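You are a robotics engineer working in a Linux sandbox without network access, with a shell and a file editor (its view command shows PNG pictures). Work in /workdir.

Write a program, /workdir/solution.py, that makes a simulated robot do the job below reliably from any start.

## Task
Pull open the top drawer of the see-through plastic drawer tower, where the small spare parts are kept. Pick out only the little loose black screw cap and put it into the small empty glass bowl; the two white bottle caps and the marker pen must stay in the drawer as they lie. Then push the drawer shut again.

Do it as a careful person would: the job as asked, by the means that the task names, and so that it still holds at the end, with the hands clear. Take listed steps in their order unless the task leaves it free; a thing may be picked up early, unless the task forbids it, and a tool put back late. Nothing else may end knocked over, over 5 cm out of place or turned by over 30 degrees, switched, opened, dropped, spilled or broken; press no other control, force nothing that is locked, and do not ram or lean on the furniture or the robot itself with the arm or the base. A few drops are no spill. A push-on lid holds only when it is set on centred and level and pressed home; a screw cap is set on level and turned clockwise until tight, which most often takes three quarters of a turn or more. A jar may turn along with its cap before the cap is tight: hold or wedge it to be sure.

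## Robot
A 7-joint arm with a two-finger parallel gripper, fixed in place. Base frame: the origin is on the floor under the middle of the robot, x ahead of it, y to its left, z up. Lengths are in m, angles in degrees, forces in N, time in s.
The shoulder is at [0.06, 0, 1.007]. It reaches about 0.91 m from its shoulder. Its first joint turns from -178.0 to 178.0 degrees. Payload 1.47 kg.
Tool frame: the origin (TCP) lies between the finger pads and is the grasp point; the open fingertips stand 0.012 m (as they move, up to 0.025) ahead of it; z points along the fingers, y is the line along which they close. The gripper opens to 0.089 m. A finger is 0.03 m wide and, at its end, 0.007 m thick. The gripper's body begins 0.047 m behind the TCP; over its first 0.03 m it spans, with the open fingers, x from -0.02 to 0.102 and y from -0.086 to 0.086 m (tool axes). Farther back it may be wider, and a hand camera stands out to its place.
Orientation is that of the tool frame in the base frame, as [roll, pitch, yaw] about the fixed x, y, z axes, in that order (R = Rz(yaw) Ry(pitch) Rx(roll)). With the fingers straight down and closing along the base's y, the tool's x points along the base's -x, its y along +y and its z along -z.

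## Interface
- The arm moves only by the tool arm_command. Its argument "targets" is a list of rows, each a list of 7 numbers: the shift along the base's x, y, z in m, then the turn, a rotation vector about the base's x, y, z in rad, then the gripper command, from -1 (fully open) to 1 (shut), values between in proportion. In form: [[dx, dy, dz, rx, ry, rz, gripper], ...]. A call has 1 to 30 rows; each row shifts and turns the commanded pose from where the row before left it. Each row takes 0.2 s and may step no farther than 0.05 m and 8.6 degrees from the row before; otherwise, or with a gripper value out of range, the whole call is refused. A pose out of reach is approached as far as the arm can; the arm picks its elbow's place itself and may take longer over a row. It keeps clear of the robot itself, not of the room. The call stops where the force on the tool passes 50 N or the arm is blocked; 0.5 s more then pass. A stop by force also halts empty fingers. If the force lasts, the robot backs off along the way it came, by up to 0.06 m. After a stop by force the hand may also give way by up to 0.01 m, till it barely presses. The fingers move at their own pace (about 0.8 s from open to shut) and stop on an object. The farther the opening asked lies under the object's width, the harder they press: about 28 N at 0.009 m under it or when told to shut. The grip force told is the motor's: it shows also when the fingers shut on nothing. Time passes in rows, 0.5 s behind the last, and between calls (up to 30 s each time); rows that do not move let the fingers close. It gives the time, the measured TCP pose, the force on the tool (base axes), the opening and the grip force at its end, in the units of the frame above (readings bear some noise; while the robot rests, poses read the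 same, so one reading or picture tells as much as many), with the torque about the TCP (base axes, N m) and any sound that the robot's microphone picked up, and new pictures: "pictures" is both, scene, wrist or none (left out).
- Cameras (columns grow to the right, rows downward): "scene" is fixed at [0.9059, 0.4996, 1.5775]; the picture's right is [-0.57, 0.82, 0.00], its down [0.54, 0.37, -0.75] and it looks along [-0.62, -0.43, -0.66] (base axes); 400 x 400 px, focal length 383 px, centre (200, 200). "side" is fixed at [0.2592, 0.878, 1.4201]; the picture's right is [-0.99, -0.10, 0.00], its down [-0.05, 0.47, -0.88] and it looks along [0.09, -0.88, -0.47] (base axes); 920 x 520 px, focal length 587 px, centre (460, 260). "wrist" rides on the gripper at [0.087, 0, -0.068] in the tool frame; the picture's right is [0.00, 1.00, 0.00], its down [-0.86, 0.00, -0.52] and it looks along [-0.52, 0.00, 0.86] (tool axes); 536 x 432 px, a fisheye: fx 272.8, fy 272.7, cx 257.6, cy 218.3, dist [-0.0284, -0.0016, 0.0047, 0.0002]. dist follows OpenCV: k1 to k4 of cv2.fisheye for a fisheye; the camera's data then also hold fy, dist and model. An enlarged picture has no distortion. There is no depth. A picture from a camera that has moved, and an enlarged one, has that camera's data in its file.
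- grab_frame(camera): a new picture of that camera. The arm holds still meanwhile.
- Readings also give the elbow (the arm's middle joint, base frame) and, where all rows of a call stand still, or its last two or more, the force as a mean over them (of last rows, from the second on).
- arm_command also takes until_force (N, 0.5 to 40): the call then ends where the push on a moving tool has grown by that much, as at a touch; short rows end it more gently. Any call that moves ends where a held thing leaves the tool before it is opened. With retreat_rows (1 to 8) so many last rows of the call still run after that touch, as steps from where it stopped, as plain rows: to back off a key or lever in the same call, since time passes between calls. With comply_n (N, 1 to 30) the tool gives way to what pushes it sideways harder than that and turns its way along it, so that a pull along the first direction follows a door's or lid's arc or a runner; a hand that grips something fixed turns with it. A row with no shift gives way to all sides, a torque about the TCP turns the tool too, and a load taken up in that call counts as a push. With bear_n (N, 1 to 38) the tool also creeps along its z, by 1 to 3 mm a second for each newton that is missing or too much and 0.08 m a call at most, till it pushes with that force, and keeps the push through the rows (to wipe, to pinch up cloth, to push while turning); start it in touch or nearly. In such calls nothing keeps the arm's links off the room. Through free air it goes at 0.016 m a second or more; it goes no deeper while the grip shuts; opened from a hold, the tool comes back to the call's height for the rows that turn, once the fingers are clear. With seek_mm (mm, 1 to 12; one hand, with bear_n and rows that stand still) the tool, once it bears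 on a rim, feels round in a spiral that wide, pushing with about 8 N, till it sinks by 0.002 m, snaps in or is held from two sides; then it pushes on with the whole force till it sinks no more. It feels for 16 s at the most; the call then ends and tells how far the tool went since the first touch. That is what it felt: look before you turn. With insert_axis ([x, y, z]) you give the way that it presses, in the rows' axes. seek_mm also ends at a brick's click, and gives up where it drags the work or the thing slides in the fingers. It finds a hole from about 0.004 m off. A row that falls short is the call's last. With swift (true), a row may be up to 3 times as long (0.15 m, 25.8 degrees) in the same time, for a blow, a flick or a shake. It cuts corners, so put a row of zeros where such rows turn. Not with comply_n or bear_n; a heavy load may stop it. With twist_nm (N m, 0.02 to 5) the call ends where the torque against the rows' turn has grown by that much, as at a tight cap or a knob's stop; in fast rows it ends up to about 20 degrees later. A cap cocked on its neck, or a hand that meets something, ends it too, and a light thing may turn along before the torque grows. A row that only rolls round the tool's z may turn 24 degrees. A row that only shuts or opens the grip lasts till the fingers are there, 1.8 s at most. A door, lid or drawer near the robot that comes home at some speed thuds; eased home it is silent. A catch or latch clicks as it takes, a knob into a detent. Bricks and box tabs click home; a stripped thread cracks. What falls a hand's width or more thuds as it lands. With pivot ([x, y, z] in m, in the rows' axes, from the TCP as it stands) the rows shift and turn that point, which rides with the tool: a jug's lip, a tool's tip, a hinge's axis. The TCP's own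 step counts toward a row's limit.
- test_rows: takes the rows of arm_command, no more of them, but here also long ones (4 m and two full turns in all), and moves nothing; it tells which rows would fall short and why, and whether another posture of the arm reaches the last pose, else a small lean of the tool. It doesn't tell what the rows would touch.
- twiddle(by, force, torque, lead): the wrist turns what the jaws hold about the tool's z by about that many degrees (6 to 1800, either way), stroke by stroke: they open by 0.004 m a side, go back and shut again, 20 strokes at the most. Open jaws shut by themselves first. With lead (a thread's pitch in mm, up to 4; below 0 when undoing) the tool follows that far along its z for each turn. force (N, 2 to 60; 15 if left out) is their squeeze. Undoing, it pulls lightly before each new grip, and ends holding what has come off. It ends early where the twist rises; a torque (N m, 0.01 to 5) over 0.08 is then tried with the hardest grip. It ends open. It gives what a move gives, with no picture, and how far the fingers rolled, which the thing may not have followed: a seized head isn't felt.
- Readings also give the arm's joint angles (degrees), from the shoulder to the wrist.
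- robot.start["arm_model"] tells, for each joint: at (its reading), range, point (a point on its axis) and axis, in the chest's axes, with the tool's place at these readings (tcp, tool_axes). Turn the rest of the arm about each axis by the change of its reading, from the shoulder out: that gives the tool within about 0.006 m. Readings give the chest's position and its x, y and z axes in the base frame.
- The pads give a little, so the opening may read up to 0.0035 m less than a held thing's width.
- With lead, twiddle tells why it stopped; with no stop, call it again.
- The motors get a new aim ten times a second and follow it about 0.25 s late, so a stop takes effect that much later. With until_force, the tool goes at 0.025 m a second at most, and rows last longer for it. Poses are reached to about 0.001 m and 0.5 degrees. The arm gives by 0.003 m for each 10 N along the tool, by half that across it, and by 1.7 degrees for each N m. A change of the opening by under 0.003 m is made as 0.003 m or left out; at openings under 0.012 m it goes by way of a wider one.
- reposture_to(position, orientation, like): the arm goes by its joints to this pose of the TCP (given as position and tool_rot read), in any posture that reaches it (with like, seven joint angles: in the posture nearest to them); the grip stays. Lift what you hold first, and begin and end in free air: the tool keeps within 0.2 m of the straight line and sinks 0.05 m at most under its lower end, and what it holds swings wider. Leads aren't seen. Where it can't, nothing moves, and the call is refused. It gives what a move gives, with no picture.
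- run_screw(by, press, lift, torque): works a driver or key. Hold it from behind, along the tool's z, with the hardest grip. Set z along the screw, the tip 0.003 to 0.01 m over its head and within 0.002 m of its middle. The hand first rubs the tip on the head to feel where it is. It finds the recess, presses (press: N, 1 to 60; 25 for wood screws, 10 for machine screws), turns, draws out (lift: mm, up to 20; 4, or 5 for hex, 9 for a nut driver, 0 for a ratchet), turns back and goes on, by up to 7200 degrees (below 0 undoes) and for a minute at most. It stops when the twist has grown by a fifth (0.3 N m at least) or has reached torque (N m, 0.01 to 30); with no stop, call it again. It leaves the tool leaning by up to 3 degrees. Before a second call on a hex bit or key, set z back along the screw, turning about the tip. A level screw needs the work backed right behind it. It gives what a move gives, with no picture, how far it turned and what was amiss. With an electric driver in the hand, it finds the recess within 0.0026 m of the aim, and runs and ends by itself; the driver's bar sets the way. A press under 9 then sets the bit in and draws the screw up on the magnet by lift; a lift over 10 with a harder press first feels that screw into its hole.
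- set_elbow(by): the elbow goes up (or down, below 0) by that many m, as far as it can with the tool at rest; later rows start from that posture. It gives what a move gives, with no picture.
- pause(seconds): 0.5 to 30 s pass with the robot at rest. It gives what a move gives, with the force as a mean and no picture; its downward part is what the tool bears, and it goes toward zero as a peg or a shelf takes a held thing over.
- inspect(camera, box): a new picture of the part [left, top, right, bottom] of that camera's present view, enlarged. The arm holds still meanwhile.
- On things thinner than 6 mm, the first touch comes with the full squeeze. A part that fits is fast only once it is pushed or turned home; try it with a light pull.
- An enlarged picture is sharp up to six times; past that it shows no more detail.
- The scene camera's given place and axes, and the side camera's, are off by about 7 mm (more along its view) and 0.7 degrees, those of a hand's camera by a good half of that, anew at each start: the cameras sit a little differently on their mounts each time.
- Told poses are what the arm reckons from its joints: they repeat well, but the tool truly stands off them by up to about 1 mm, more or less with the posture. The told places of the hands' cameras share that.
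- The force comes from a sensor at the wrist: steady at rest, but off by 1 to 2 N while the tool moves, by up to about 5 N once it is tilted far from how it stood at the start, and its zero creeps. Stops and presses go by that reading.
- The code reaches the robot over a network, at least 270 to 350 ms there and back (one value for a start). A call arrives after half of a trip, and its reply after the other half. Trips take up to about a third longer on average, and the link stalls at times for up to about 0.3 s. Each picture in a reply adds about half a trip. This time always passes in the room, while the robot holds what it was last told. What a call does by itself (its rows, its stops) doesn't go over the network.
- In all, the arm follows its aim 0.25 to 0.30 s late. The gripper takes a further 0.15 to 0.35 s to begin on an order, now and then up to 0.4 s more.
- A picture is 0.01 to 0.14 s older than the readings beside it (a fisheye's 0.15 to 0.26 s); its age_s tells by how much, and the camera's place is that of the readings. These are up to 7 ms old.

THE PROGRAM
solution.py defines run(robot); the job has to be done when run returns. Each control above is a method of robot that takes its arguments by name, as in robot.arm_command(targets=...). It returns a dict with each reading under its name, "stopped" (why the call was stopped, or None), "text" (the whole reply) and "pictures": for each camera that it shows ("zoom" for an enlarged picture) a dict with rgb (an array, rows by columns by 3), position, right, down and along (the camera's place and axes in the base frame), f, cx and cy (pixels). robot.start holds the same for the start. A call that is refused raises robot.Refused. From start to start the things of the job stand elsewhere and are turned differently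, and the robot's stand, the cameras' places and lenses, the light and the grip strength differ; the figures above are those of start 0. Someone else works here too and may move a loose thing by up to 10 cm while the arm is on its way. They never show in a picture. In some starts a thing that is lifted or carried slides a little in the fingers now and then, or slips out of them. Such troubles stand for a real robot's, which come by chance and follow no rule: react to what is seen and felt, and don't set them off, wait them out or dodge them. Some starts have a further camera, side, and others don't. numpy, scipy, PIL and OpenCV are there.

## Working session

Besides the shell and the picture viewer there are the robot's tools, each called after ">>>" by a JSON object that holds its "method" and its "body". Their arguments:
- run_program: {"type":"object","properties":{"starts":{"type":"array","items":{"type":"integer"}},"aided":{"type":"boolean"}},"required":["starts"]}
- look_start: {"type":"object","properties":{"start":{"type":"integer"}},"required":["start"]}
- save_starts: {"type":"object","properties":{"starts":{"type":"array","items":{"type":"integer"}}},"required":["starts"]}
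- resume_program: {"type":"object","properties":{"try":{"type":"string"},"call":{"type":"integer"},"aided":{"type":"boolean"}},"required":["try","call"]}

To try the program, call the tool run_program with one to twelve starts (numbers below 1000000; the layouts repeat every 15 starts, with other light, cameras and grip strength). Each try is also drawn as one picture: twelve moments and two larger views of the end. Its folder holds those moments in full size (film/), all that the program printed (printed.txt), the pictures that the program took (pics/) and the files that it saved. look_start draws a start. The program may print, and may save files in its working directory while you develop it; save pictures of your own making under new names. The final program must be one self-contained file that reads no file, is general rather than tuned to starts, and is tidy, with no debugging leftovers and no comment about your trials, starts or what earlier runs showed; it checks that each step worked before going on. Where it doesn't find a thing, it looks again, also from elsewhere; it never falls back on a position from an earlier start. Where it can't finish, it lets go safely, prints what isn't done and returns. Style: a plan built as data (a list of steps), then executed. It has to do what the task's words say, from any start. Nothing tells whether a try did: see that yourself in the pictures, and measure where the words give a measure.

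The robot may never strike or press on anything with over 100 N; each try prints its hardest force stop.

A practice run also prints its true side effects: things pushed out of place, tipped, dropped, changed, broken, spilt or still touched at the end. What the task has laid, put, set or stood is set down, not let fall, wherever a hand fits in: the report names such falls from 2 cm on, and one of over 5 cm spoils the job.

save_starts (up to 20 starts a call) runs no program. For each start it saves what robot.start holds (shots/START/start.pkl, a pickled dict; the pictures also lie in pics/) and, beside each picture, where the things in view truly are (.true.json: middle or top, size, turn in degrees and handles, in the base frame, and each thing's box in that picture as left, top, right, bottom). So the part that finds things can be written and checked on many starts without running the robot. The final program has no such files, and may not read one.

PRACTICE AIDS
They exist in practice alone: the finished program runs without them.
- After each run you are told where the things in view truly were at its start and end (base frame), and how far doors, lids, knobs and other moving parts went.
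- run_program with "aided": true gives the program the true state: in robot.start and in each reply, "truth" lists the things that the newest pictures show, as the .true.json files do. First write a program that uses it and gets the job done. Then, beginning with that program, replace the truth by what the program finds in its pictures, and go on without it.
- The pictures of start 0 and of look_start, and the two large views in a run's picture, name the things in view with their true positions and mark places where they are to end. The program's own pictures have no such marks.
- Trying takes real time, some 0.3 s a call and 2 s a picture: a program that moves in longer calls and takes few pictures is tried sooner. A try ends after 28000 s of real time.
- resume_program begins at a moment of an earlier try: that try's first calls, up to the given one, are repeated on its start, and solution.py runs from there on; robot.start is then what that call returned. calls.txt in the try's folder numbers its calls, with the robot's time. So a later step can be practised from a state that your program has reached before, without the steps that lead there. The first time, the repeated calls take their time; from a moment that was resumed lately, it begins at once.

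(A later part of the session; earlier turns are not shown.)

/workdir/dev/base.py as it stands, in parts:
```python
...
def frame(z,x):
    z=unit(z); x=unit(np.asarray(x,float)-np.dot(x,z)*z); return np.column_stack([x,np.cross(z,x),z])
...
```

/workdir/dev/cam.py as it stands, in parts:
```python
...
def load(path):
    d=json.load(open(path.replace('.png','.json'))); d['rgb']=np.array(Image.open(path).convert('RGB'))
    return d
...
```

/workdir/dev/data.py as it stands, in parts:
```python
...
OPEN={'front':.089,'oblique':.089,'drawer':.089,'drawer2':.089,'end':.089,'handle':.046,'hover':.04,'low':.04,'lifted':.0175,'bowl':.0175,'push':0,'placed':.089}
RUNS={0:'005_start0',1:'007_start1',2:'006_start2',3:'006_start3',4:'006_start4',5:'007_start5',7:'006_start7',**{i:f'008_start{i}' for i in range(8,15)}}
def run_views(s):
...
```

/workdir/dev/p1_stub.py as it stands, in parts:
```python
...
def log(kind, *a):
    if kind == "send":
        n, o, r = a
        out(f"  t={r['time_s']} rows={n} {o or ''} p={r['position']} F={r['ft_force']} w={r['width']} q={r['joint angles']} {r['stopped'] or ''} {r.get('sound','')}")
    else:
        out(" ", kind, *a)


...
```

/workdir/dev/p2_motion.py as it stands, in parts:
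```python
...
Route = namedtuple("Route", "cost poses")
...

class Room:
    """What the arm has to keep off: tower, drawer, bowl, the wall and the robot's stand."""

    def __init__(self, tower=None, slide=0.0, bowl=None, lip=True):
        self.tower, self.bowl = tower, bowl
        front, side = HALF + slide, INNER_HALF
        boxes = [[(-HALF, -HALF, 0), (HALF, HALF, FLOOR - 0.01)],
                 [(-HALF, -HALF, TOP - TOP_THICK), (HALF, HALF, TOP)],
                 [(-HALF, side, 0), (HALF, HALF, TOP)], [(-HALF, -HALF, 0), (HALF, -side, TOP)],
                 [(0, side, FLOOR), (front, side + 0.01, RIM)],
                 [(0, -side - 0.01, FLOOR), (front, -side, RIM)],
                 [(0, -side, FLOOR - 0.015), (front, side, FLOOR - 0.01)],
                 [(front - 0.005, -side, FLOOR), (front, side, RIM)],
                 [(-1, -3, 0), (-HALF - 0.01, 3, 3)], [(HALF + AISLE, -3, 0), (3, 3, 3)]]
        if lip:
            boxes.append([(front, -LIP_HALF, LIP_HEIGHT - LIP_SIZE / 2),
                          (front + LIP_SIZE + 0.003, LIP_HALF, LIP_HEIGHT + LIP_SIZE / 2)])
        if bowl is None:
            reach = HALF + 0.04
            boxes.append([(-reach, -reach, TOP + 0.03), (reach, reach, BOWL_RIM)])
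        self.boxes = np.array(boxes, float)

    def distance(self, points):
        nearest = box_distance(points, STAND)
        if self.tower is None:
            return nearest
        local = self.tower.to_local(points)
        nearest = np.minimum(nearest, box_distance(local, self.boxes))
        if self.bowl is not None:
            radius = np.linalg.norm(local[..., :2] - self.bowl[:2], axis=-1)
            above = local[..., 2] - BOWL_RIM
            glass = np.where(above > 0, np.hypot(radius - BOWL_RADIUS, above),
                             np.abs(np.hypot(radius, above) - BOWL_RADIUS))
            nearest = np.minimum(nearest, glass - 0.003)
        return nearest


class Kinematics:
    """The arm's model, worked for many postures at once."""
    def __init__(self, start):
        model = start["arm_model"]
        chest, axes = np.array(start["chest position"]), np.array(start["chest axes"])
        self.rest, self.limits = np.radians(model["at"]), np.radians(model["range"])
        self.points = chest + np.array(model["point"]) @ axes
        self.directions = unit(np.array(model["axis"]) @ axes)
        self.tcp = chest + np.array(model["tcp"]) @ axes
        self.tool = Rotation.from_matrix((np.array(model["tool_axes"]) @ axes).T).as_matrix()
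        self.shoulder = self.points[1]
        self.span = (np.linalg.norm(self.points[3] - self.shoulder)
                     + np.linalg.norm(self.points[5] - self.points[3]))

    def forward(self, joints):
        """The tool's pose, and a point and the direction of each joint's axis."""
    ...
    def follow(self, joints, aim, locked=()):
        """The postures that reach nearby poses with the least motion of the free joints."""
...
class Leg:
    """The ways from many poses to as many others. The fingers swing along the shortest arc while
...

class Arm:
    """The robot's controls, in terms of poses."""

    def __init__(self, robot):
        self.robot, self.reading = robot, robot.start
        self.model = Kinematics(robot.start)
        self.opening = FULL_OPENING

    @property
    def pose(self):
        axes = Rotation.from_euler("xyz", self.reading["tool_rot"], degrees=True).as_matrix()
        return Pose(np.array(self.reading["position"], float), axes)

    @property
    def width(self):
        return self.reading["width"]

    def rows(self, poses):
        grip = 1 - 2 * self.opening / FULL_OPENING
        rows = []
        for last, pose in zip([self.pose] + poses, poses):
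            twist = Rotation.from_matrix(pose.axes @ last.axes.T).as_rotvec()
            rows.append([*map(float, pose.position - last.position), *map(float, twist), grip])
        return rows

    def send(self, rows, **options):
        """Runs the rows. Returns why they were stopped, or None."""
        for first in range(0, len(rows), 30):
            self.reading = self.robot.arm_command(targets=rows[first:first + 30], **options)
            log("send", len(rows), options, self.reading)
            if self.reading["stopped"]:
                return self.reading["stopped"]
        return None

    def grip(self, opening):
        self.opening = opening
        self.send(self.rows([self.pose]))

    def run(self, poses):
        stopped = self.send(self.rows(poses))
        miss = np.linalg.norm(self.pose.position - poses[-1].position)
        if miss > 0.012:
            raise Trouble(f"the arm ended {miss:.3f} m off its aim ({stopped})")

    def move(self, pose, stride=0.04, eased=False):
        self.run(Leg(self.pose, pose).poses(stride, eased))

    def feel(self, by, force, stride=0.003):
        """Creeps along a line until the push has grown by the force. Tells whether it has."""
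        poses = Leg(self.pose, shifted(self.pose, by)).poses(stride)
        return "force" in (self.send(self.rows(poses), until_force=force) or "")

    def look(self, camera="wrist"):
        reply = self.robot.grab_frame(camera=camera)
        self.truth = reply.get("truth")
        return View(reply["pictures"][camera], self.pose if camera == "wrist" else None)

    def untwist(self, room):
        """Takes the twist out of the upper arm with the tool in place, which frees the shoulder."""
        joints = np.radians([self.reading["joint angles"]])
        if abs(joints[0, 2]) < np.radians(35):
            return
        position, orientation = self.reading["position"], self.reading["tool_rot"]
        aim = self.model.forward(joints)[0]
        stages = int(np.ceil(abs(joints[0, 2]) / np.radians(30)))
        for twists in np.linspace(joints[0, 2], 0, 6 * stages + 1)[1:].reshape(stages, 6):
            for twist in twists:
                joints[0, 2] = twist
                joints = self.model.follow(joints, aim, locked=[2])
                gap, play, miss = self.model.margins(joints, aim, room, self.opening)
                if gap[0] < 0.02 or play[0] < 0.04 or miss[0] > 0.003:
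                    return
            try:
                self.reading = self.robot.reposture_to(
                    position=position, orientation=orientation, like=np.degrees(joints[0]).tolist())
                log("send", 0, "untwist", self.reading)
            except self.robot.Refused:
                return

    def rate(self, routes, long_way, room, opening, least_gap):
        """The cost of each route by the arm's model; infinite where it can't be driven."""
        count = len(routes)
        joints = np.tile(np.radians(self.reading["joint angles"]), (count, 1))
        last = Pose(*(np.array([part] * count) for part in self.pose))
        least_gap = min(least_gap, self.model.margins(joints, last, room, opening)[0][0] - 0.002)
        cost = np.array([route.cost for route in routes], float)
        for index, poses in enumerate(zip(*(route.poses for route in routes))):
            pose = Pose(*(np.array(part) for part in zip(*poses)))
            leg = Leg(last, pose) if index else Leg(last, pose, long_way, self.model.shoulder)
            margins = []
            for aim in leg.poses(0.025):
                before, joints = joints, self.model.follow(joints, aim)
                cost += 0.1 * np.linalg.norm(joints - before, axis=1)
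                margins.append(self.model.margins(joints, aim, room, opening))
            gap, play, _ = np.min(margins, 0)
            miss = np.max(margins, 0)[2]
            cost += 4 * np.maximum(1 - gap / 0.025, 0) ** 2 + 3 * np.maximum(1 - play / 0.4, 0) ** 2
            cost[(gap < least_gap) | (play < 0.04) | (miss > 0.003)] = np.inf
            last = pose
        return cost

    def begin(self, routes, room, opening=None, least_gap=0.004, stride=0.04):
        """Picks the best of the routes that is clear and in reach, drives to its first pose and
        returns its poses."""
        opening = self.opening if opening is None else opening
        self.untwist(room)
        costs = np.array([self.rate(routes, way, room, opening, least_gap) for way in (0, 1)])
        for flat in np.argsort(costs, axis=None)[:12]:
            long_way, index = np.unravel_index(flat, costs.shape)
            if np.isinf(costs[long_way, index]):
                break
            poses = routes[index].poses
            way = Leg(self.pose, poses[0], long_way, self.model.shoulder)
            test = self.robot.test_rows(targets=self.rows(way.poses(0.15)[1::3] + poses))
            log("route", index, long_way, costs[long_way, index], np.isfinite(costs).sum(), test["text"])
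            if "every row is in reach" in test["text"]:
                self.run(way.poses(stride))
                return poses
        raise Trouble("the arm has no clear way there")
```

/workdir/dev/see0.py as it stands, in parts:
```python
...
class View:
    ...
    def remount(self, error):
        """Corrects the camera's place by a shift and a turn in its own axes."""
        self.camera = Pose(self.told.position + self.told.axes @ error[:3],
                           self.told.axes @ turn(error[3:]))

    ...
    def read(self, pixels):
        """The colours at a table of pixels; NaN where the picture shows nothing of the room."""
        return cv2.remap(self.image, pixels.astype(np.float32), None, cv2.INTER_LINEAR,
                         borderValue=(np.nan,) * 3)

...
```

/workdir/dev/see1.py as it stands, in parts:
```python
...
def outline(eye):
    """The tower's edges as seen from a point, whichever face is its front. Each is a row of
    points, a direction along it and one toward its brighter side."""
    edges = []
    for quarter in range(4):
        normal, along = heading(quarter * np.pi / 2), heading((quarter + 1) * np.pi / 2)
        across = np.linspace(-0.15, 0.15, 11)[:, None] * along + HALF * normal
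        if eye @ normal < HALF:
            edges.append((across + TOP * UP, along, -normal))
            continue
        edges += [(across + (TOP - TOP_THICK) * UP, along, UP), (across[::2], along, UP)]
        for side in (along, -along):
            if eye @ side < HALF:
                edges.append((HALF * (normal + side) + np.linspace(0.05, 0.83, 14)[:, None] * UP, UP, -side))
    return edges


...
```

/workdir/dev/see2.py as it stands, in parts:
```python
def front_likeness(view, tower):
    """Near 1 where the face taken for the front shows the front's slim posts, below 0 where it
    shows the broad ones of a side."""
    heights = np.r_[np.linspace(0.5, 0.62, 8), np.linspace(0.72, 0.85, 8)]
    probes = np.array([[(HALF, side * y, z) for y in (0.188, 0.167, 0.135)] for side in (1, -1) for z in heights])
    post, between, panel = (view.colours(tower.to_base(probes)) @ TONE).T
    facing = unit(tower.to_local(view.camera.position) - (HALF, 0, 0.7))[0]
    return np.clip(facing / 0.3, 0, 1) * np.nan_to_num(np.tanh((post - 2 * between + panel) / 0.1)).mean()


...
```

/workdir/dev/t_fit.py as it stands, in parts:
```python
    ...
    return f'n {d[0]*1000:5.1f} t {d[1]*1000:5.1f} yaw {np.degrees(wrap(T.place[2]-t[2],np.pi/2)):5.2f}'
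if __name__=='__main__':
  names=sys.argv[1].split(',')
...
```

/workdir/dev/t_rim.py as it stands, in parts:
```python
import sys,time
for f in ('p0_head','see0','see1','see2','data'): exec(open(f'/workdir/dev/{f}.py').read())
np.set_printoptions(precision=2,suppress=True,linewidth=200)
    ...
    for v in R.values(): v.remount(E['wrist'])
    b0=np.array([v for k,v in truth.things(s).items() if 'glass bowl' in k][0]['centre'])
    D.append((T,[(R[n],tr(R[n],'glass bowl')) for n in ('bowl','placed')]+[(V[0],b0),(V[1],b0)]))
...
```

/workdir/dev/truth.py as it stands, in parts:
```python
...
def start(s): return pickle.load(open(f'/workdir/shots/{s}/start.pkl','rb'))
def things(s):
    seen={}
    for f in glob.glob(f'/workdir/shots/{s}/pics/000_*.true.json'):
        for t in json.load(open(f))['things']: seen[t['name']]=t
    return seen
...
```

```bash
mkdir -p /workdir/src && cd /workdir && cat > src/a_head.py <<'E'
"""Moves the little black screw cap from the top drawer of the plastic tower into the glass bowl.

The job is the list PLAN at the end of this file. Places on the tower are given in its own frame:
the origin is on the floor under its middle, x points out of its front and z points up.
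"""
from collections import Counter, namedtuple

import cv2
import numpy as np
from scipy import ndimage, optimize
from scipy.spatial.transform import Rotation

OUT, ACROSS, UP = np.eye(3)

# The things of the job (m).
HALF = 0.195                      # half the side of the tower's square top
TOP, TOP_THICK = 0.88, 0.01
TRAVEL = 0.304                    # of the top drawer
FLOOR, RIM = 0.665, 0.866         # heights of the top drawer's floor and of its walls
INNER_HALF, WALL_THICK = 0.176, 0.003
LIP_HEIGHT, LIP_SIZE, LIP_HALF = 0.849, 0.024, 0.09       # the drawer's handle
CAP_WIDTH, CAP_HEIGHT = 0.018, 0.0125
MARKER_CAP, MARKER_BARREL = 0.055, 0.08
BOWL_RADIUS, BOWL_RIM, BOWL_FLOOR = 0.076, 0.956, 0.884
AISLE = 0.58                      # the room in front of the tower that the arm allows itself

# The hand (m).
FULL_OPENING = 0.089
TIP_AHEAD, FINGER_HALF, FINGER_THICK = 0.0245, 0.015, 0.007
WRIST_CAMERA = np.array([0.087, 0, -0.068])

Pose = namedtuple("Pose", "position axes")


class Trouble(Exception):
    """A step did not work."""


def check(condition, complaint):
    if not condition:
        raise Trouble(complaint)


def unit(vector):
    return vector / np.maximum(np.linalg.norm(vector, axis=-1, keepdims=True), 1e-12)


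def turn(rotvec):
    return Rotation.from_rotvec(rotvec).as_matrix()


def heading(angle):
    return np.array([np.cos(angle), np.sin(angle), 0.0])


def bearing(vector):
    return np.arctan2(vector[1], vector[0])


def apart(one, other):
    """The level distance between two places."""
    return np.linalg.norm((one - other)[:2])


def tool_axes(fingers, camera_side):
    """The tool's axes with the fingers along one direction and the camera toward another."""
    z = unit(fingers)
    x = unit(camera_side - (camera_side @ z) * z)
    return np.column_stack([x, np.cross(z, x), z])


def down(camera_bearing):
    return tool_axes(-UP, heading(camera_bearing))


def shifted(pose, by):
    return Pose(pose.position + by, pose.axes)


class Tower:
    """The tower's frame within the base frame."""

    def __init__(self, x, y, yaw):
        self.place = np.array([x, y, yaw])
        self.origin = np.array([x, y, 0.0])
        self.axes = turn(yaw * UP)
        self.out = self.axes[:, 0]

    def to_base(self, points):
        return self.origin + np.asarray(points) @ self.axes.T

    def to_local(self, points):
        return (np.asarray(points) - self.origin) @ self.axes

    def poses(self, places, axes):
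        return [Pose(self.to_base(place), self.axes @ axes) for place in places]


E
cat > src/b_see.py <<'E'
# -------------------------------------------------------------------------------------------------
# Seeing
# -------------------------------------------------------------------------------------------------

# Corners of what a finger and the gripper's body may hide from the wrist camera, in the tool frame.
# For the finger, y counts from its pad.
FINGER_SHAPE = np.array([(x, y, z) for x in (-0.018, 0.018) for y, z in (
    (-0.006, 0.027), (0.011, 0.027), (-0.006, -0.07), (0.052, -0.07))])
BODY_SHAPE = np.array([(0.026, y, z) for y in (-0.048, 0.048) for z in (-0.046, -0.1)])
# Weights of red, green and blue that set pale grey off from what is darker or colder.
TONE = np.array([1.5, -0.5, 0], np.float32)

Blob = namedtuple("Blob", "place length width direction whole")


class View:
    """A picture, as the logarithms of its colours, and the camera that took it."""

    def __init__(self, name, picture, tool, opening):
        self.name, self.lens = name, picture
        axes = np.column_stack([picture[axis] for axis in ("right", "down", "along")])
        self.camera = self.told = Pose(np.array(picture["position"], float), axes)
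        self.image = np.log(cv2.GaussianBlur(picture["rgb"].astype(np.float32), (0, 0), 0.8) + 10)
        if name == "wrist":
            rows, columns = np.indices(self.image.shape[:2])
            radius = np.hypot(columns - picture["cx"], rows - picture["cy"])
            hidden = (radius > 1.07 * picture["f"]).astype(np.uint8)
            finger = FINGER_SHAPE + opening / 2 * ACROSS
            for shape in (finger, finger * (1, -1, 1), BODY_SHAPE):
                corners = self.pixels(tool.position + shape @ tool.axes.T).round().astype(np.int32)
                cv2.fillConvexPoly(hidden, cv2.convexHull(corners), 1)
            self.image[hidden > 0] = np.nan

    def remount(self, error):
        """Corrects the camera's place by a shift and a turn in its own axes."""
        position, axes = self.told
        self.camera = Pose(position + axes @ error[:3], axes @ turn(error[3:]))

    def pixels(self, points):
        x, y, z = np.moveaxis((points - self.camera.position) @ self.camera.axes, -1, 0)
        lens = self.lens
        if lens.get("model") == "fisheye":
            radius = np.maximum(np.hypot(x, y), 1e-9)
            angle = np.minimum(np.arctan2(radius, z), 1.5)
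            scale = angle * np.polyval([*lens["dist"][::-1], 1], angle ** 2) / radius
        else:
            scale = 1 / np.maximum(z, 1e-3)
        return np.stack([lens["cx"] + lens["f"] * x * scale,
                         lens["cy"] + lens.get("fy", lens["f"]) * y * scale], -1)

    def read(self, pixels):
        """The colours at a table of pixels; NaN where the picture shows nothing of the room."""
        return cv2.remap(self.image, pixels.astype(np.float32), None, cv2.INTER_LINEAR,
                         borderValue=(np.nan,) * 3)

    def colours(self, points):
        return self.read(self.pixels(points))


def plane(low, high, step, height):
    """A table of points over a level rectangle."""
    x, y = np.meshgrid(*(np.arange(a, b, step) for a, b in zip(low, high)), indexing="ij")
    return np.stack([x, y, np.full_like(x, height)], -1)


def find_top(views):
    """The frame, but for quarter turns, in which a pale square like the tower's top shows best."""
    span = 25
    table = plane((-1.2, -1.2), (1.2, 1.2), HALF / span, TOP)
    radius = np.linalg.norm(table[..., :2], axis=-1)
    found = []
    for yaw in np.radians(np.arange(0, 90, 3)):
        points = table @ turn(yaw * UP).T
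        score = np.zeros(radius.shape)
        for view in views:
            tone = view.colours(points) @ TONE
            for axis in (0, 1):
                rise = np.tanh((np.roll(tone, -1, axis) - np.roll(tone, 1, axis)) / 0.15)
                rise = ndimage.uniform_filter1d(np.nan_to_num(rise), 2 * span + 1, 1 - axis)
                for sign in (1, -1):
                    side = ndimage.maximum_filter1d(sign * rise, 3, axis)
                    score += np.roll(side, sign * span, axis)
        score[(radius < 0.35) | (radius > 1.0)] = 0
        found.append((score.max(), *points.reshape(-1, 3)[score.argmax(), :2], yaw))
    return Tower(*max(found)[1:])


def outline(eye):
    """The tower's edges as seen from a point, whichever face is its front. Each is a row of
    points, a direction along it and one toward its paler side."""
    for quarter in range(4):
        normal, along = heading(quarter * np.pi / 2), heading((quarter + 1) * np.pi / 2)
        foot = HALF * normal + np.outer(np.linspace(-0.15, 0.15, 11), along)
        if eye @ normal < HALF:
            yield foot + TOP * UP, along, -normal
            continue
        yield foot + (TOP - TOP_THICK) * UP, along, UP
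        yield foot[::2], along, UP
        for side in (along, -along):
            if eye @ side < HALF:
                yield HALF * (normal + side) + np.outer(np.linspace(0.05, 0.83, 14), UP), UP, -side


def match_edges(view, tower, reach):
    """Searches so many pixels across the tower's edges. Returns the points of them that are in
    view, their normals in the picture, and the pixels at which an edge shows (else NaN)."""
    offsets = np.arange(-reach - 1, reach + 1.1, 0.5)
    matches = []
    for points, along, pale in outline(tower.to_local(view.camera.position)):
        pixels, ahead, inside = (
            view.pixels(tower.to_base(points + 0.002 * by)) for by in (0, along, pale))
        tangent = unit(ahead - pixels)
        normal = tangent[:, ::-1] * (1, -1)
        normal *= np.sign(((inside - pixels) * normal).sum(1, keepdims=True))
        strips = pixels[:, None] + offsets[:, None] * normal[:, None]
        tone = np.mean([view.read(strips + by * tangent[:, None]) for by in range(-4, 5, 2)], 0)
        rise = (tone[:, 4:] - tone[:, :-4]) @ TONE
        seen = np.isfinite(rise).all(1)
        points, pixels, normal, rise = points[seen], pixels[seen], normal[seen], rise[seen]
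        peak = rise[:, 1:-1].argmax(1) + 1
        before, top, after = (rise[np.arange(len(rise)), peak + step] for step in (-1, 0, 1))
        bend = np.minimum(before - 2 * top + after, -1e-6)
        shift = offsets[peak + 2] + 0.25 * (before - after) / bend
        shift[(top < 0.03) | (top < np.maximum(before, after))] = np.nan
        matches.append((points, normal, pixels + shift[:, None] * normal))
    return [np.concatenate(part) for part in zip(*matches)]


def fit_tower(views, tower):
    """Fits the tower's place and each camera's mounting error to the edges in the views. Returns
    the tower, the wrist camera's error and the share of the edges that match."""
    names = sorted({view.name for view in views})
    spread = np.array([np.repeat((0.004, 0.006), 3) * (1 + (name != "wrist")) for name in names])

    def unpack(values):
        return Tower(*values[:3]), dict(zip(names, values[3:].reshape(-1, 6) * spread))

    def misses(values):
        tower, errors = unpack(values)
        parts = []
        for view, (points, normals, pixels) in zip(views, matches):
            view.remount(errors[view.name])
            parts.append(((view.pixels(tower.to_base(points)) - pixels) * normals).sum(1))
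        return np.concatenate(parts)

    def residuals(values):
        miss, scale = np.nan_to_num(misses(values)), reach / 5
        damped = np.sign(miss) * scale * np.sqrt(np.log1p((miss / scale) ** 2))
        return np.r_[0.7 * damped, values[3:]]

    values = np.r_[tower.place, np.zeros(spread.size)]
    for view in views:
        view.remount(np.zeros(6))
    for reach in (18, 9, 4, 3):
        matches = [match_edges(view, Tower(*values[:3]), reach) for view in views]
        values = optimize.least_squares(residuals, values, x_scale="jac", max_nfev=15).x
    matching = np.abs(misses(values)) < 1.2
    tower, errors = unpack(values)
    return tower, errors["wrist"], matching.sum() / max(len(matching), 80)


def front_likeness(view, tower):
    """Near 1 where the face taken for the front shows the front's slim posts, below 0 where it
    shows the broad posts of a side."""
    heights = np.r_[np.linspace(0.5, 0.62, 8), np.linspace(0.72, 0.85, 8)]
    probes = [[(HALF, side * y, z) for y in (0.188, 0.167, 0.135)]
              for side in (1, -1) for z in heights]
    post, between, panel = (view.colours(tower.to_base(probes)) @ TONE).T
    slim = np.nan_to_num(np.tanh((post - 2 * between + panel) / 0.1)).mean()
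    facing = unit(tower.to_local(view.camera.position) - (HALF, 0, 0.7))[0]
    return slim * np.clip(facing / 0.3, 0, 1)


def see_bowl(view, tower):
    """The bowl's place on the tower, by its dark rim; None where too little of a rim shows."""
    step, margin = 0.002, 44
    reach = HALF - 0.015 + margin * step
    table = plane((-reach, -reach), (reach, reach), step, BOWL_RIM)
    tone = view.colours(tower.to_base(table)) @ TONE
    middles = (slice(margin, -margin),) * 2
    darkness = []
    for angle in np.radians(np.arange(0, 360, 5)):
        inner, rim, outer = (
            ndimage.shift(tone, -heading(angle)[:2] * (BOWL_RADIUS + by) / step, order=1)[middles]
            for by in (-0.006, 0, 0.006))
        darkness.append(np.tanh(np.maximum(np.minimum(inner, outer) - rim, 0) / 0.08))
    score = ndimage.gaussian_filter(np.nan_to_num(darkness).mean(0), 0.7)
    if score.max() < 0.28:
        return None
    return np.r_[table[middles].reshape(-1, 3)[score.argmax(), :2], BOWL_FLOOR]


def black_blobs(view, tower, ground, low, high):
    """The small black things that lie at a height within a rectangle. Their sizes are as from
    above, with what the slant of the view adds to a thing of the cap's height taken off."""
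    table = plane(np.add(low, -0.03), np.add(high, 0.03), 0.001, ground + CAP_HEIGHT / 2)
    tone = view.colours(tower.to_base(table)).mean(-1)
    hidden = np.isnan(tone)
    if hidden.all():
        return []
    tone[hidden] = np.nanmedian(tone)
    darkness = cv2.morphologyEx(tone, cv2.MORPH_BLACKHAT, np.ones((41, 41), np.uint8))
    darkness = cv2.morphologyEx(
        darkness, cv2.MORPH_OPEN, cv2.getStructuringElement(cv2.MORPH_ELLIPSE, (7, 7)))
    labels, count = ndimage.label(darkness > 0.45)
    fringe = ndimage.binary_dilation(hidden, iterations=2)
    blobs = []
    for label in range(1, count + 1):
        cells = labels == label
        depth = darkness[cells].max()
        points = table[cells & (darkness > 0.6 * depth)]
        place = points.mean(0)
        if depth < 0.6 or (place[:2] < low).any() or (place[:2] > high).any():
            continue
        sight = place - tower.to_local(view.camera.position)
        slant = CAP_HEIGHT * sight[:2] / sight[2]
        spread = np.cov(points[:, :2].T, bias=True) - np.outer(slant, slant) / 6
        variances, directions = np.linalg.eigh(spread)
        width, length = 4 * np.sqrt(np.maximum(variances, 0))
        blobs.append(Blob(np.r_[place[:2], ground], length, width, np.r_[directions[:, 1], 0],
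                          not fringe[cells].any()))
    return blobs


def marker_line(view, tower, blobs):
    """Points along the marker pen, from its long black cap down its white barrel, or None."""
    for blob in blobs:
        if blob.whole and abs(blob.length - MARKER_CAP) < 0.013 and blob.width < 0.026:
            along = np.outer(MARKER_CAP / 2 + np.linspace(0, MARKER_BARREL, 12), blob.direction)
            ends = blob.place + np.array([along, -along])
            tones = view.colours(tower.to_base(ends + 0.01 * UP)).mean(-1)
            return np.vstack([blob.place, ends[np.nan_to_num(tones[:, 1:5]).mean(1).argmax()]])
    return None


def is_cap(blob, marker):
    """Whether a black blob is as small and round as the cap, and no part of the marker pen."""
    if marker is not None and min(apart(blob.place, point) for point in marker) < 0.015:
        return False
    return blob.whole and 0.6 * CAP_WIDTH < blob.width and blob.length < 1.45 * CAP_WIDTH


def clutter(view, tower, cap, points):
    """For each row of points on the ground, how much it differs from the ground round the cap."""
    around = plane(cap[:2] - 0.04, cap[:2] + 0.04, 0.004, cap[2])
    ground = np.nanmedian(view.colours(tower.to_base(around)).mean(-1))
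    difference = np.abs(view.colours(tower.to_base(points)).mean(-1) - ground)
    return np.clip(np.nan_to_num(difference) - 0.1, 0, 0.3).mean(1)


E
python - <<'E'
s=open('/workdir/dev/p2_motion.py').read()
s=s.replace('# '+'-'*93,'# '+'-'*97)
a=s.index('class Room:'); b=s.index('    def distance(self, points)')
s=s[:a]+'''class Room:
    """What the arm has to keep off: its own stand, the tower with the drawer out by so much, the
    wall behind and the bowl. Unless the hand is to go into the bowl, it keeps off all the space
    in which the bowl might stand."""

    def __init__(self, tower=None, slide=0.0, bowl=None, into_bowl=False):
        self.tower, self.bowl = tower, bowl
        front, side = HALF + slide, INNER_HALF
        boxes = [[(-HALF, -HALF, 0), (HALF, HALF, FLOOR - 0.01)],
                 [(-HALF, -HALF, TOP - TOP_THICK), (HALF, HALF, TOP - 0.01 * into_bowl)],
                 [(-HALF, side, 0), (HALF, HALF, TOP)], [(-HALF, -HALF, 0), (HALF, -side, TOP)],
                 [(0, side, FLOOR), (front, side + 0.01, RIM)],
                 [(0, -side - 0.01, FLOOR), (front, -side, RIM)],
                 [(0, -side, FLOOR - 0.015), (front, side, FLOOR - 0.01)],
                 [(front - 0.005, -side, FLOOR), (front, side, RIM)],
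                 [(front, -LIP_HALF, LIP_HEIGHT - LIP_SIZE / 2),
                  (front + LIP_SIZE + WALL_THICK, LIP_HALF, LIP_HEIGHT + LIP_SIZE / 2)],
                 [(-1, -3, 0), (-HALF - 0.01, 3, 3)], [(HALF + AISLE, -3, 0), (3, 3, 3)]]
        if not into_bowl:
            reach = HALF + 0.01
            boxes.append([(-reach, -reach, TOP + 0.03), (reach, reach, BOWL_RIM)])
        self.boxes = np.array(boxes, float)

'''+s[b:]
s=s.replace('into_bowl','onto_top').replace('''Unless the hand is to go into the bowl, it keeps off all the space
    in which the bowl might stand.''','''Unless the hand is to reach down onto the top, it keeps off all the
    space in which the bowl might stand.''')
a=s.index('class Arm:')
s=s[:a]+'''class Arm:
    """The robot's controls, in terms of poses."""

    def __init__(self, robot):
        self.robot, self.reading = robot, robot.start
        self.model = Kinematics(robot.start)
        self.opening = FULL_OPENING

    @property
    def pose(self):
        axes = Rotation.from_euler("xyz", self.reading["tool_rot"], degrees=True).as_matrix()
        return Pose(np.array(self.reading["position"], float), axes)

    @property
    def joints(self):
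        return np.radians([self.reading["joint angles"]])

    @property
    def width(self):
        return self.reading["width"]

    def rows(self, poses):
        grip = 1 - 2 * self.opening / FULL_OPENING
        rows = []
        for last, pose in zip([self.pose] + poses, poses):
            twist = Rotation.from_matrix(pose.axes @ last.axes.T).as_rotvec()
            rows.append([*map(float, pose.position - last.position), *map(float, twist), grip])
        return rows

    def send(self, poses, **options):
        """Drives through the poses. Returns why that was stopped, or None."""
        rows = self.rows(poses)
        for first in range(0, len(rows), 30):
            self.reading = self.robot.arm_command(targets=rows[first:first + 30], **options)
            if self.reading["stopped"]:
                break
        return self.reading["stopped"]

    def grip(self, opening):
        self.opening = opening
        self.send([self.pose])

    def run(self, poses):
        stopped = self.send(poses)
        miss = np.linalg.norm(self.pose.position - poses[-1].position)
        check(miss < 0.012, f"the arm ended {miss:.3f} m off its aim ({stopped})")

    def move(self, pose, stride=0.04, eased=False):
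        self.run(Leg(self.pose, pose).poses(stride, eased))

    def shift(self, by, stride=0.04, eased=False):
        self.move(shifted(self.pose, by), stride, eased)

    def feel(self, aim, direction, force, beyond):
        """Creeps in a direction to a pose and so far beyond it, until the push has grown by the
        force. Returns how far beyond the pose the touch came; infinity if none did."""
        poses = Leg(self.pose, shifted(aim, beyond * direction)).poses(0.003)
        stopped = self.send(poses, until_force=force)
        if stopped is None:
            return np.inf
        check("force" in stopped, stopped)
        return (self.pose.position - aim.position) @ direction

    def look(self):
        picture = self.robot.grab_frame(camera="wrist")["pictures"]["wrist"]
        return View("wrist", picture, self.pose, self.width)

    def untwist(self, room):
        """Takes a twist out of the upper arm, which frees the shoulder. The tool stays about
        where it is, but may roll."""
        joints = self.joints
        if abs(joints[0, 2]) < np.radians(25):
            return
        aim, points, _ = self.model.forward(joints)
        goal = joints.copy()
        goal[0, [0, 2]] = bearing(points[0, 5] - self.model.shoulder), 0
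        for _ in range(8):
            goal = self.model.follow(goal, aim, locked=[2])
        goal[0, 6] = np.clip(goal[0, 6], *(0.85 * self.model.limits[6]))
        stages = int(np.ceil(np.abs(goal - joints).max() / np.radians(35)))
        way = np.linspace(joints[0], goal[0], 4 * stages + 1)[1:]
        gap, play, miss = self.model.margins(way, aim, room, self.opening)
        if gap.min() < 0.02 or play.min() < 0.04 or miss.max() > 0.15 or miss[-1] > 0.003:
            return
        for posture in way[3::4]:
            (position,), (axes,) = self.model.forward(posture[None])[0]
            try:
                self.reading = self.robot.reposture_to(
                    position=position.tolist(), like=np.degrees(posture).tolist(),
                    orientation=Rotation.from_matrix(axes).as_euler("xyz", degrees=True).tolist())
            except self.robot.Refused:
                return

    def rate(self, routes, long_way, room, opening, least_gap):
        """The cost of each route by the arm's model; infinite where it can't be driven."""
        joints = self.joints.repeat(len(routes), 0)
        last = Pose(*(np.array([part] * len(routes)) for part in self.pose))
        least_gap = min(least_gap, self.model.margins(joints, last, room, opening)[0][0] - 0.002)
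        cost = np.array([route.cost for route in routes], float)
        for index, poses in enumerate(zip(*(route.poses for route in routes))):
            pose = Pose(*(np.array(part) for part in zip(*poses)))
            leg = Leg(last, pose) if index else Leg(last, pose, long_way, self.model.shoulder)
            margins = []
            for aim in leg.poses(0.025):
                before, joints = joints, self.model.follow(joints, aim)
                cost += 0.1 * np.linalg.norm(joints - before, axis=1)
                margins.append(self.model.margins(joints, aim, room, opening))
            gap, play, _ = np.min(margins, 0)
            miss = np.max(margins, 0)[2]
            cost += 4 * np.maximum(1 - gap / 0.025, 0) ** 2 + 3 * np.maximum(1 - play / 0.4, 0) ** 2
            cost[(gap < least_gap) | (play < 0.04) | (miss > 0.003)] = np.inf
            last = pose
        return cost

    def begin(self, routes, room, opening=None, least_gap=0.004):
        """Picks the best of the routes that is clear and in reach, with the fingers as they are or
        that far open. Drives to its first pose and returns its poses."""
        opening = self.opening if opening is None else opening
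        self.untwist(room)
        costs = np.array([self.rate(routes, way, room, opening, least_gap) for way in (0, 1)])
        for flat in np.argsort(costs, axis=None)[:12]:
            long_way, index = np.unravel_index(flat, costs.shape)
            if np.isinf(costs[long_way, index]):
                break
            poses = routes[index].poses
            way = Leg(self.pose, poses[0], long_way, self.model.shoulder)
            test = self.robot.test_rows(targets=self.rows(way.poses(0.15)[1::3] + poses))
            if "every row is in reach" in test["text"]:
                self.run(way.poses(0.04))
                return poses
        raise Trouble("the arm has no clear way there")


'''
open('/workdir/src/c_move.py','w').write(s)
E
cat > src/d_job.py <<'E'
# -------------------------------------------------------------------------------------------------
# The job
# -------------------------------------------------------------------------------------------------

FREE_HEIGHT = 1.01                # a height of the tool at which the hand is clear of everything
FIRST_PULL = 0.12                 # how far the drawer is drawn by its handle
HANDLE_OPENING, CAP_OPENING = 0.046, 0.04


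class Job:
    """What is known of the things, and the ways of looking at them."""

    def __init__(self, robot):
        self.arm = arm = Arm(robot)
        self.views = [View(name, picture, arm.pose, arm.width)
                      for name, picture in robot.start["pictures"].items()]
        self.mount = np.zeros(6)
        self.tower = self.bowl = self.cap = self.marker = None
        self.slide = 0.0          # how far the drawer is out, at the most
        self.way_out = None       # while the hand is among things: a first shift, then a direction

    @property
    def robot_side(self):
        """The side of the tower, 1 or -1 along its y, on which the robot stands."""
        return np.copysign(1, self.tower.to_local(self.arm.model.shoulder)[1])

    @property
    def holding_cap(self):
        return self.arm.opening == 0 and 0.75 * CAP_HEIGHT < self.arm.width < 1.1 * CAP_WIDTH

    @property
    def cap_in_bowl(self):
        return self.cap is not None and self.cap[2] == BOWL_FLOOR

    def room(self, onto_top=False):
        return Room(self.tower, self.slide, self.bowl, onto_top)

    def look(self):
        view = self.arm.look()
        view.remount(self.mount)
        return view

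    def tour(self, stations):
        """Yields a view from each station that the arm can reach. A station is a list of routes."""
        self.arm.opening = FULL_OPENING
        for routes in stations:
            try:
                self.arm.begin(routes, self.room())
            except Trouble as trouble:
                print(f"Passing over a viewpoint: {trouble}.")
                continue
            yield self.look()

    def refit(self, view):
        """Adds a view of the shut tower to those that fix its place and the camera's mounting."""
        self.views.append(view)
        self.tower, self.mount, share = fit_tower(self.views, self.tower)
        check(share > 0.6, "the tower's edges don't match the pictures")

    def withdraw(self):
        """Takes the hand up into free air."""
        if self.way_out is not None:
            ease, direction = self.way_out
            self.way_out = None
            self.arm.shift(ease)
            rise = max(FREE_HEIGHT - self.arm.pose.position[2], 0)
            self.arm.shift(rise * direction / direction[2], 0.03, eased=True)

    def spot_bowl(self, view):
        """Notes the bowl's place if it shows in the view. Tells whether it does."""
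        bowl = see_bowl(view, self.tower)
        if bowl is not None:
            self.bowl = bowl
        return bowl is not None

    def spot_cap(self, view, on_top):
        """Notes the cap's place if it shows in the view, on the top or in the drawer. Tells
        whether it does."""
        if on_top:
            blobs = black_blobs(view, self.tower, TOP, (-HALF, -HALF), (HALF, HALF))
            places = [blob.place for blob in blobs if is_cap(blob, None)]
            for place in places:
                if apart(place, self.bowl) < 0.55 * BOWL_RADIUS:
                    place[2] = BOWL_FLOOR
        else:
            blobs = black_blobs(view, self.tower, FLOOR, (self.slide - INNER_HALF, -INNER_HALF),
                                (self.slide + HALF, INNER_HALF))
            marker = marker_line(view, self.tower, blobs)
            self.marker = self.marker if marker is None else marker
            places = [blob.place for blob in blobs if is_cap(blob, self.marker)]
        if self.cap is not None:
            places = sorted(places, key=lambda place: apart(place, self.cap))[:1]
        if len(places) == 1:
            self.cap = places[0]
        return len(places) == 1


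def round_stations(arm):
    """Viewpoints close round the robot, looking away from it."""
    shoulder = arm.model.shoulder
    first = bearing(arm.pose.position - shoulder)
    for way in first + np.radians([0, 45, -45, 90, -90, 135, -135]):
        place = shoulder + 0.33 * heading(way) + 0.23 * UP
        yield [Route(abs(aside), [Pose(place, down(way + np.pi + aside))])
               for aside in np.radians([-60, -40, 40, 60])]


def front_station(job):
    return [Route(3 * aside + 5 * (1.08 - z), job.tower.poses(
                [0.34 * heading(job.robot_side * aside) + z * UP], down(job.robot_side * aside)))
            for aside in (0.2, 0.5, 0.8) for z in (1.08, 1.03)]


def slant_station(job):
    return [Route(5 * y, job.tower.poses(
                [(0.33, job.robot_side * y, 1.03)], down(-job.robot_side * 1.1)))
            for y in (-0.08, 0, 0.08, 0.16)]


def top_stations(job):
    """Viewpoints over the top: aimed at the bowl if its place is known, at the middle, and at
    each quarter."""
    spots = [(0, 0), (0.1, 0.1), (-0.1, 0.1), (-0.1, -0.1), (0.1, -0.1)]
    for spot in spots if job.bowl is None else [job.bowl[:2]] + spots:
        target = np.r_[spot, (TOP + BOWL_RIM) / 2]
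        toward_robot = bearing(job.tower.to_local(job.arm.model.shoulder) - target)
        routes = []
        for slope, aside, roll in product(np.radians([70, 60, 50]), np.radians([-25, 0, 25]),
                                          np.radians(np.arange(-135, 181, 45))):
            back = np.cos(slope) * heading(toward_robot + aside) + np.sin(slope) * UP
            axes = tool_axes(-back, heading(toward_robot + roll)) @ turn(np.radians(15) * ACROSS)
            place = target + 0.36 * back - axes @ WRIST_CAMERA
            routes.append(Route(-3 * slope, job.tower.poses([place], axes)))
        yield routes


def drawer_stations(job):
    """Viewpoints over the open drawer, looking down and in."""
    for x, y in ((0.33, 0), (0.3, 0.08), (0.3, -0.08), (0.42, 0), (0.28, 0)):
        yield [Route(abs(aside), job.tower.poses([(x, y, FREE_HEIGHT)], down(aside)))
               for aside in (-0.5, 0, 0.5)]


def leanings(tilts):
    """The hand's axes with the fingers down or tilted by those degrees, each with a cost."""
    leans = [0 * UP] + [np.radians(tilt) * heading(way)
                        for tilt in tilts for way in np.radians(np.arange(0, 360, 45))]
    for lean, side in product(leans, np.radians(np.arange(0, 360, 15))):
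        axes = turn(lean) @ down(side)
        yield axes, 15 * lean @ lean + 40 * axes[2, 1] ** 2


def tips_on(place, axes, opening):
    """The tool's position at which the fingertips touch the ground round a place."""
    overhang = np.abs(axes[2, :2]) @ (FINGER_HALF, opening / 2 + FINGER_THICK)
    return place + overhang * UP - TIP_AHEAD * axes[:, 2]


def find_tower(job):
    """Finds the tower's square top, looking round the robot if it doesn't show at once."""
    job.tower = None
    more = job.tour(round_stations(job.arm))
    while True:
        tower, job.mount, share = fit_tower(job.views, find_top(job.views))
        if share > 0.6:
            job.tower = tower
            return
        view = next(more, None)
        check(view is not None, "it shows in no picture")
        job.views.append(view)


def find_front(job):
    """Looks at the faces that are turned to the robot, the likeliest first, for the drawers."""
    faces = [Tower(*job.tower.place + (0, 0, quarter * np.pi / 2)) for quarter in range(4)]
    faces = [face for face in faces if face.to_local(job.arm.model.shoulder)[0] > 0]
    faces.sort(key=lambda face: -sum(front_likeness(view, face) for view in job.views))
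    for job.tower in faces:
        for view in job.tour([front_station(job), slant_station(job)]):
            job.refit(view)
        if max(front_likeness(view, job.tower) for view in job.views[-2:]) > 0.55:
            return
    raise Trouble("no face looks like the front")


def find_bowl(job):
    for view in job.tour(top_stations(job)):
        job.refit(view)
        if job.spot_bowl(view):
            return
    raise Trouble("it doesn't show on the tower")


def draw_by_handle(job):
    """Pinches the handle from the front, with the hand level, and draws the drawer part way."""
    arm, out = job.arm, job.tower.out
    routes = []
    for yaw, side in product(np.radians(np.arange(-35, 36, 7)), (1, -1)):
        x = HALF + TIP_AHEAD * np.cos(yaw) + FINGER_HALF * abs(np.sin(yaw))
        y = TIP_AHEAD * np.sin(yaw)
        places = [(x + FIRST_PULL + 0.04, y, FREE_HEIGHT), (x + FIRST_PULL + 0.04, y, LIP_HEIGHT),
                  (x + 0.04, y, LIP_HEIGHT)]
        routes.append(Route(yaw ** 2, job.tower.poses(
            places, tool_axes(-heading(yaw), side * ACROSS))))
    arm.opening = HANDLE_OPENING
    _, outer, inner = arm.begin(routes, Room(job.tower, 0.0, job.bowl))
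    front = shifted(inner, -0.04 * out)
    job.way_out = 0.04 * out, UP
    arm.move(outer)
    arm.move(shifted(front, (job.slide + 0.014) * out), 0.025, eased=True)
    depth = arm.feel(front, -out, 3, 0.012)
    check(depth < 0.012, "the fingers found no drawer front")
    if job.slide == 0:
        job.tower = Tower(*job.tower.place - depth * out)
        front = arm.pose
    arm.shift(0.002 * out)
    job.slide = FIRST_PULL
    try:
        arm.grip(0.0)
        check(abs(arm.width - LIP_SIZE) < 0.005, "the fingers missed the handle")
        arm.move(shifted(front, (FIRST_PULL + 0.002) * out), 0.02, eased=True)
        check(abs(arm.width - LIP_SIZE) < 0.005, "the handle slipped from the fingers")
    finally:
        arm.grip(HANDLE_OPENING)
    job.withdraw()


def hook_front(job):
    """Dips the shut fingers behind the drawer's front and feels for it."""
    arm, out = job.arm, job.tower.out
    routes = []
    for side, y in product(np.radians(np.arange(0, 360, 30)), (-0.06, 0, 0.06)):
        axes = down(side)
        x = HALF - WALL_THICK - np.abs(axes[0, :2]) @ (FINGER_HALF, FINGER_THICK) - 0.014
        places = [(x + job.slide, y, FREE_HEIGHT), (x + job.slide, y, RIM),
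                  (x + TRAVEL + 0.014, y, RIM), (x + TRAVEL, y, FREE_HEIGHT)]
        routes.append(Route(5 * abs(y) + abs(np.sin(2 * side)), job.tower.poses(places, axes)))
    arm.opening = 0.0
    behind = arm.begin(routes, Room(job.tower, 0.0, job.bowl))[1]
    job.way_out = -0.01 * out, UP
    arm.move(shifted(behind, 0.04 * UP))
    check(arm.feel(behind, -UP, 5, 0) == np.inf, "the fingers came down on something")
    depth = arm.feel(shifted(behind, 0.014 * out), out, 2, 0.012)
    check(abs(depth) < 0.012, "the fingers found no drawer front")


def press_home(arm, end, direction, short):
    """Eases the drawer toward the end of its travel and feels for the stop there, which may come
    so much short. Returns how far beyond the expected end it came."""
    arm.move(shifted(end, -0.015 * direction), 0.02, eased=True)
    for _ in range(3):
        depth = arm.feel(end, direction, 6, 0.02)
        if depth > -short:
            break
    return depth


def pull_fully_open(job):
    """Pulls the drawer on to its stop with the fingers hooked behind its front."""
    arm, out = job.arm, job.tower.out
    end = shifted(arm.pose, (TRAVEL - job.slide) * out)
    try:
        press_home(arm, end, out, 0.005)
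    finally:
        job.slide = TRAVEL + (arm.pose.position - end.position) @ out
    check(job.slide > TRAVEL - 0.02, "the drawer sticks")
    job.withdraw()


def find_cap(job):
    """Looks for the cap in the drawer and, should it have been dropped, on the top. Returns the
    view in which it shows."""
    areas = [(drawer_stations, False)] * (job.slide > 0) + [(top_stations, True)]
    for count in (1, None):
        for stations, on_top in areas if job.cap is not None else areas[:1]:
            for view in job.tour(islice(stations(job), count)):
                if (not on_top or job.spot_bowl(view)) and job.spot_cap(view, on_top):
                    return view
    raise Trouble("the cap shows nowhere")


def hover_over_cap(job, view):
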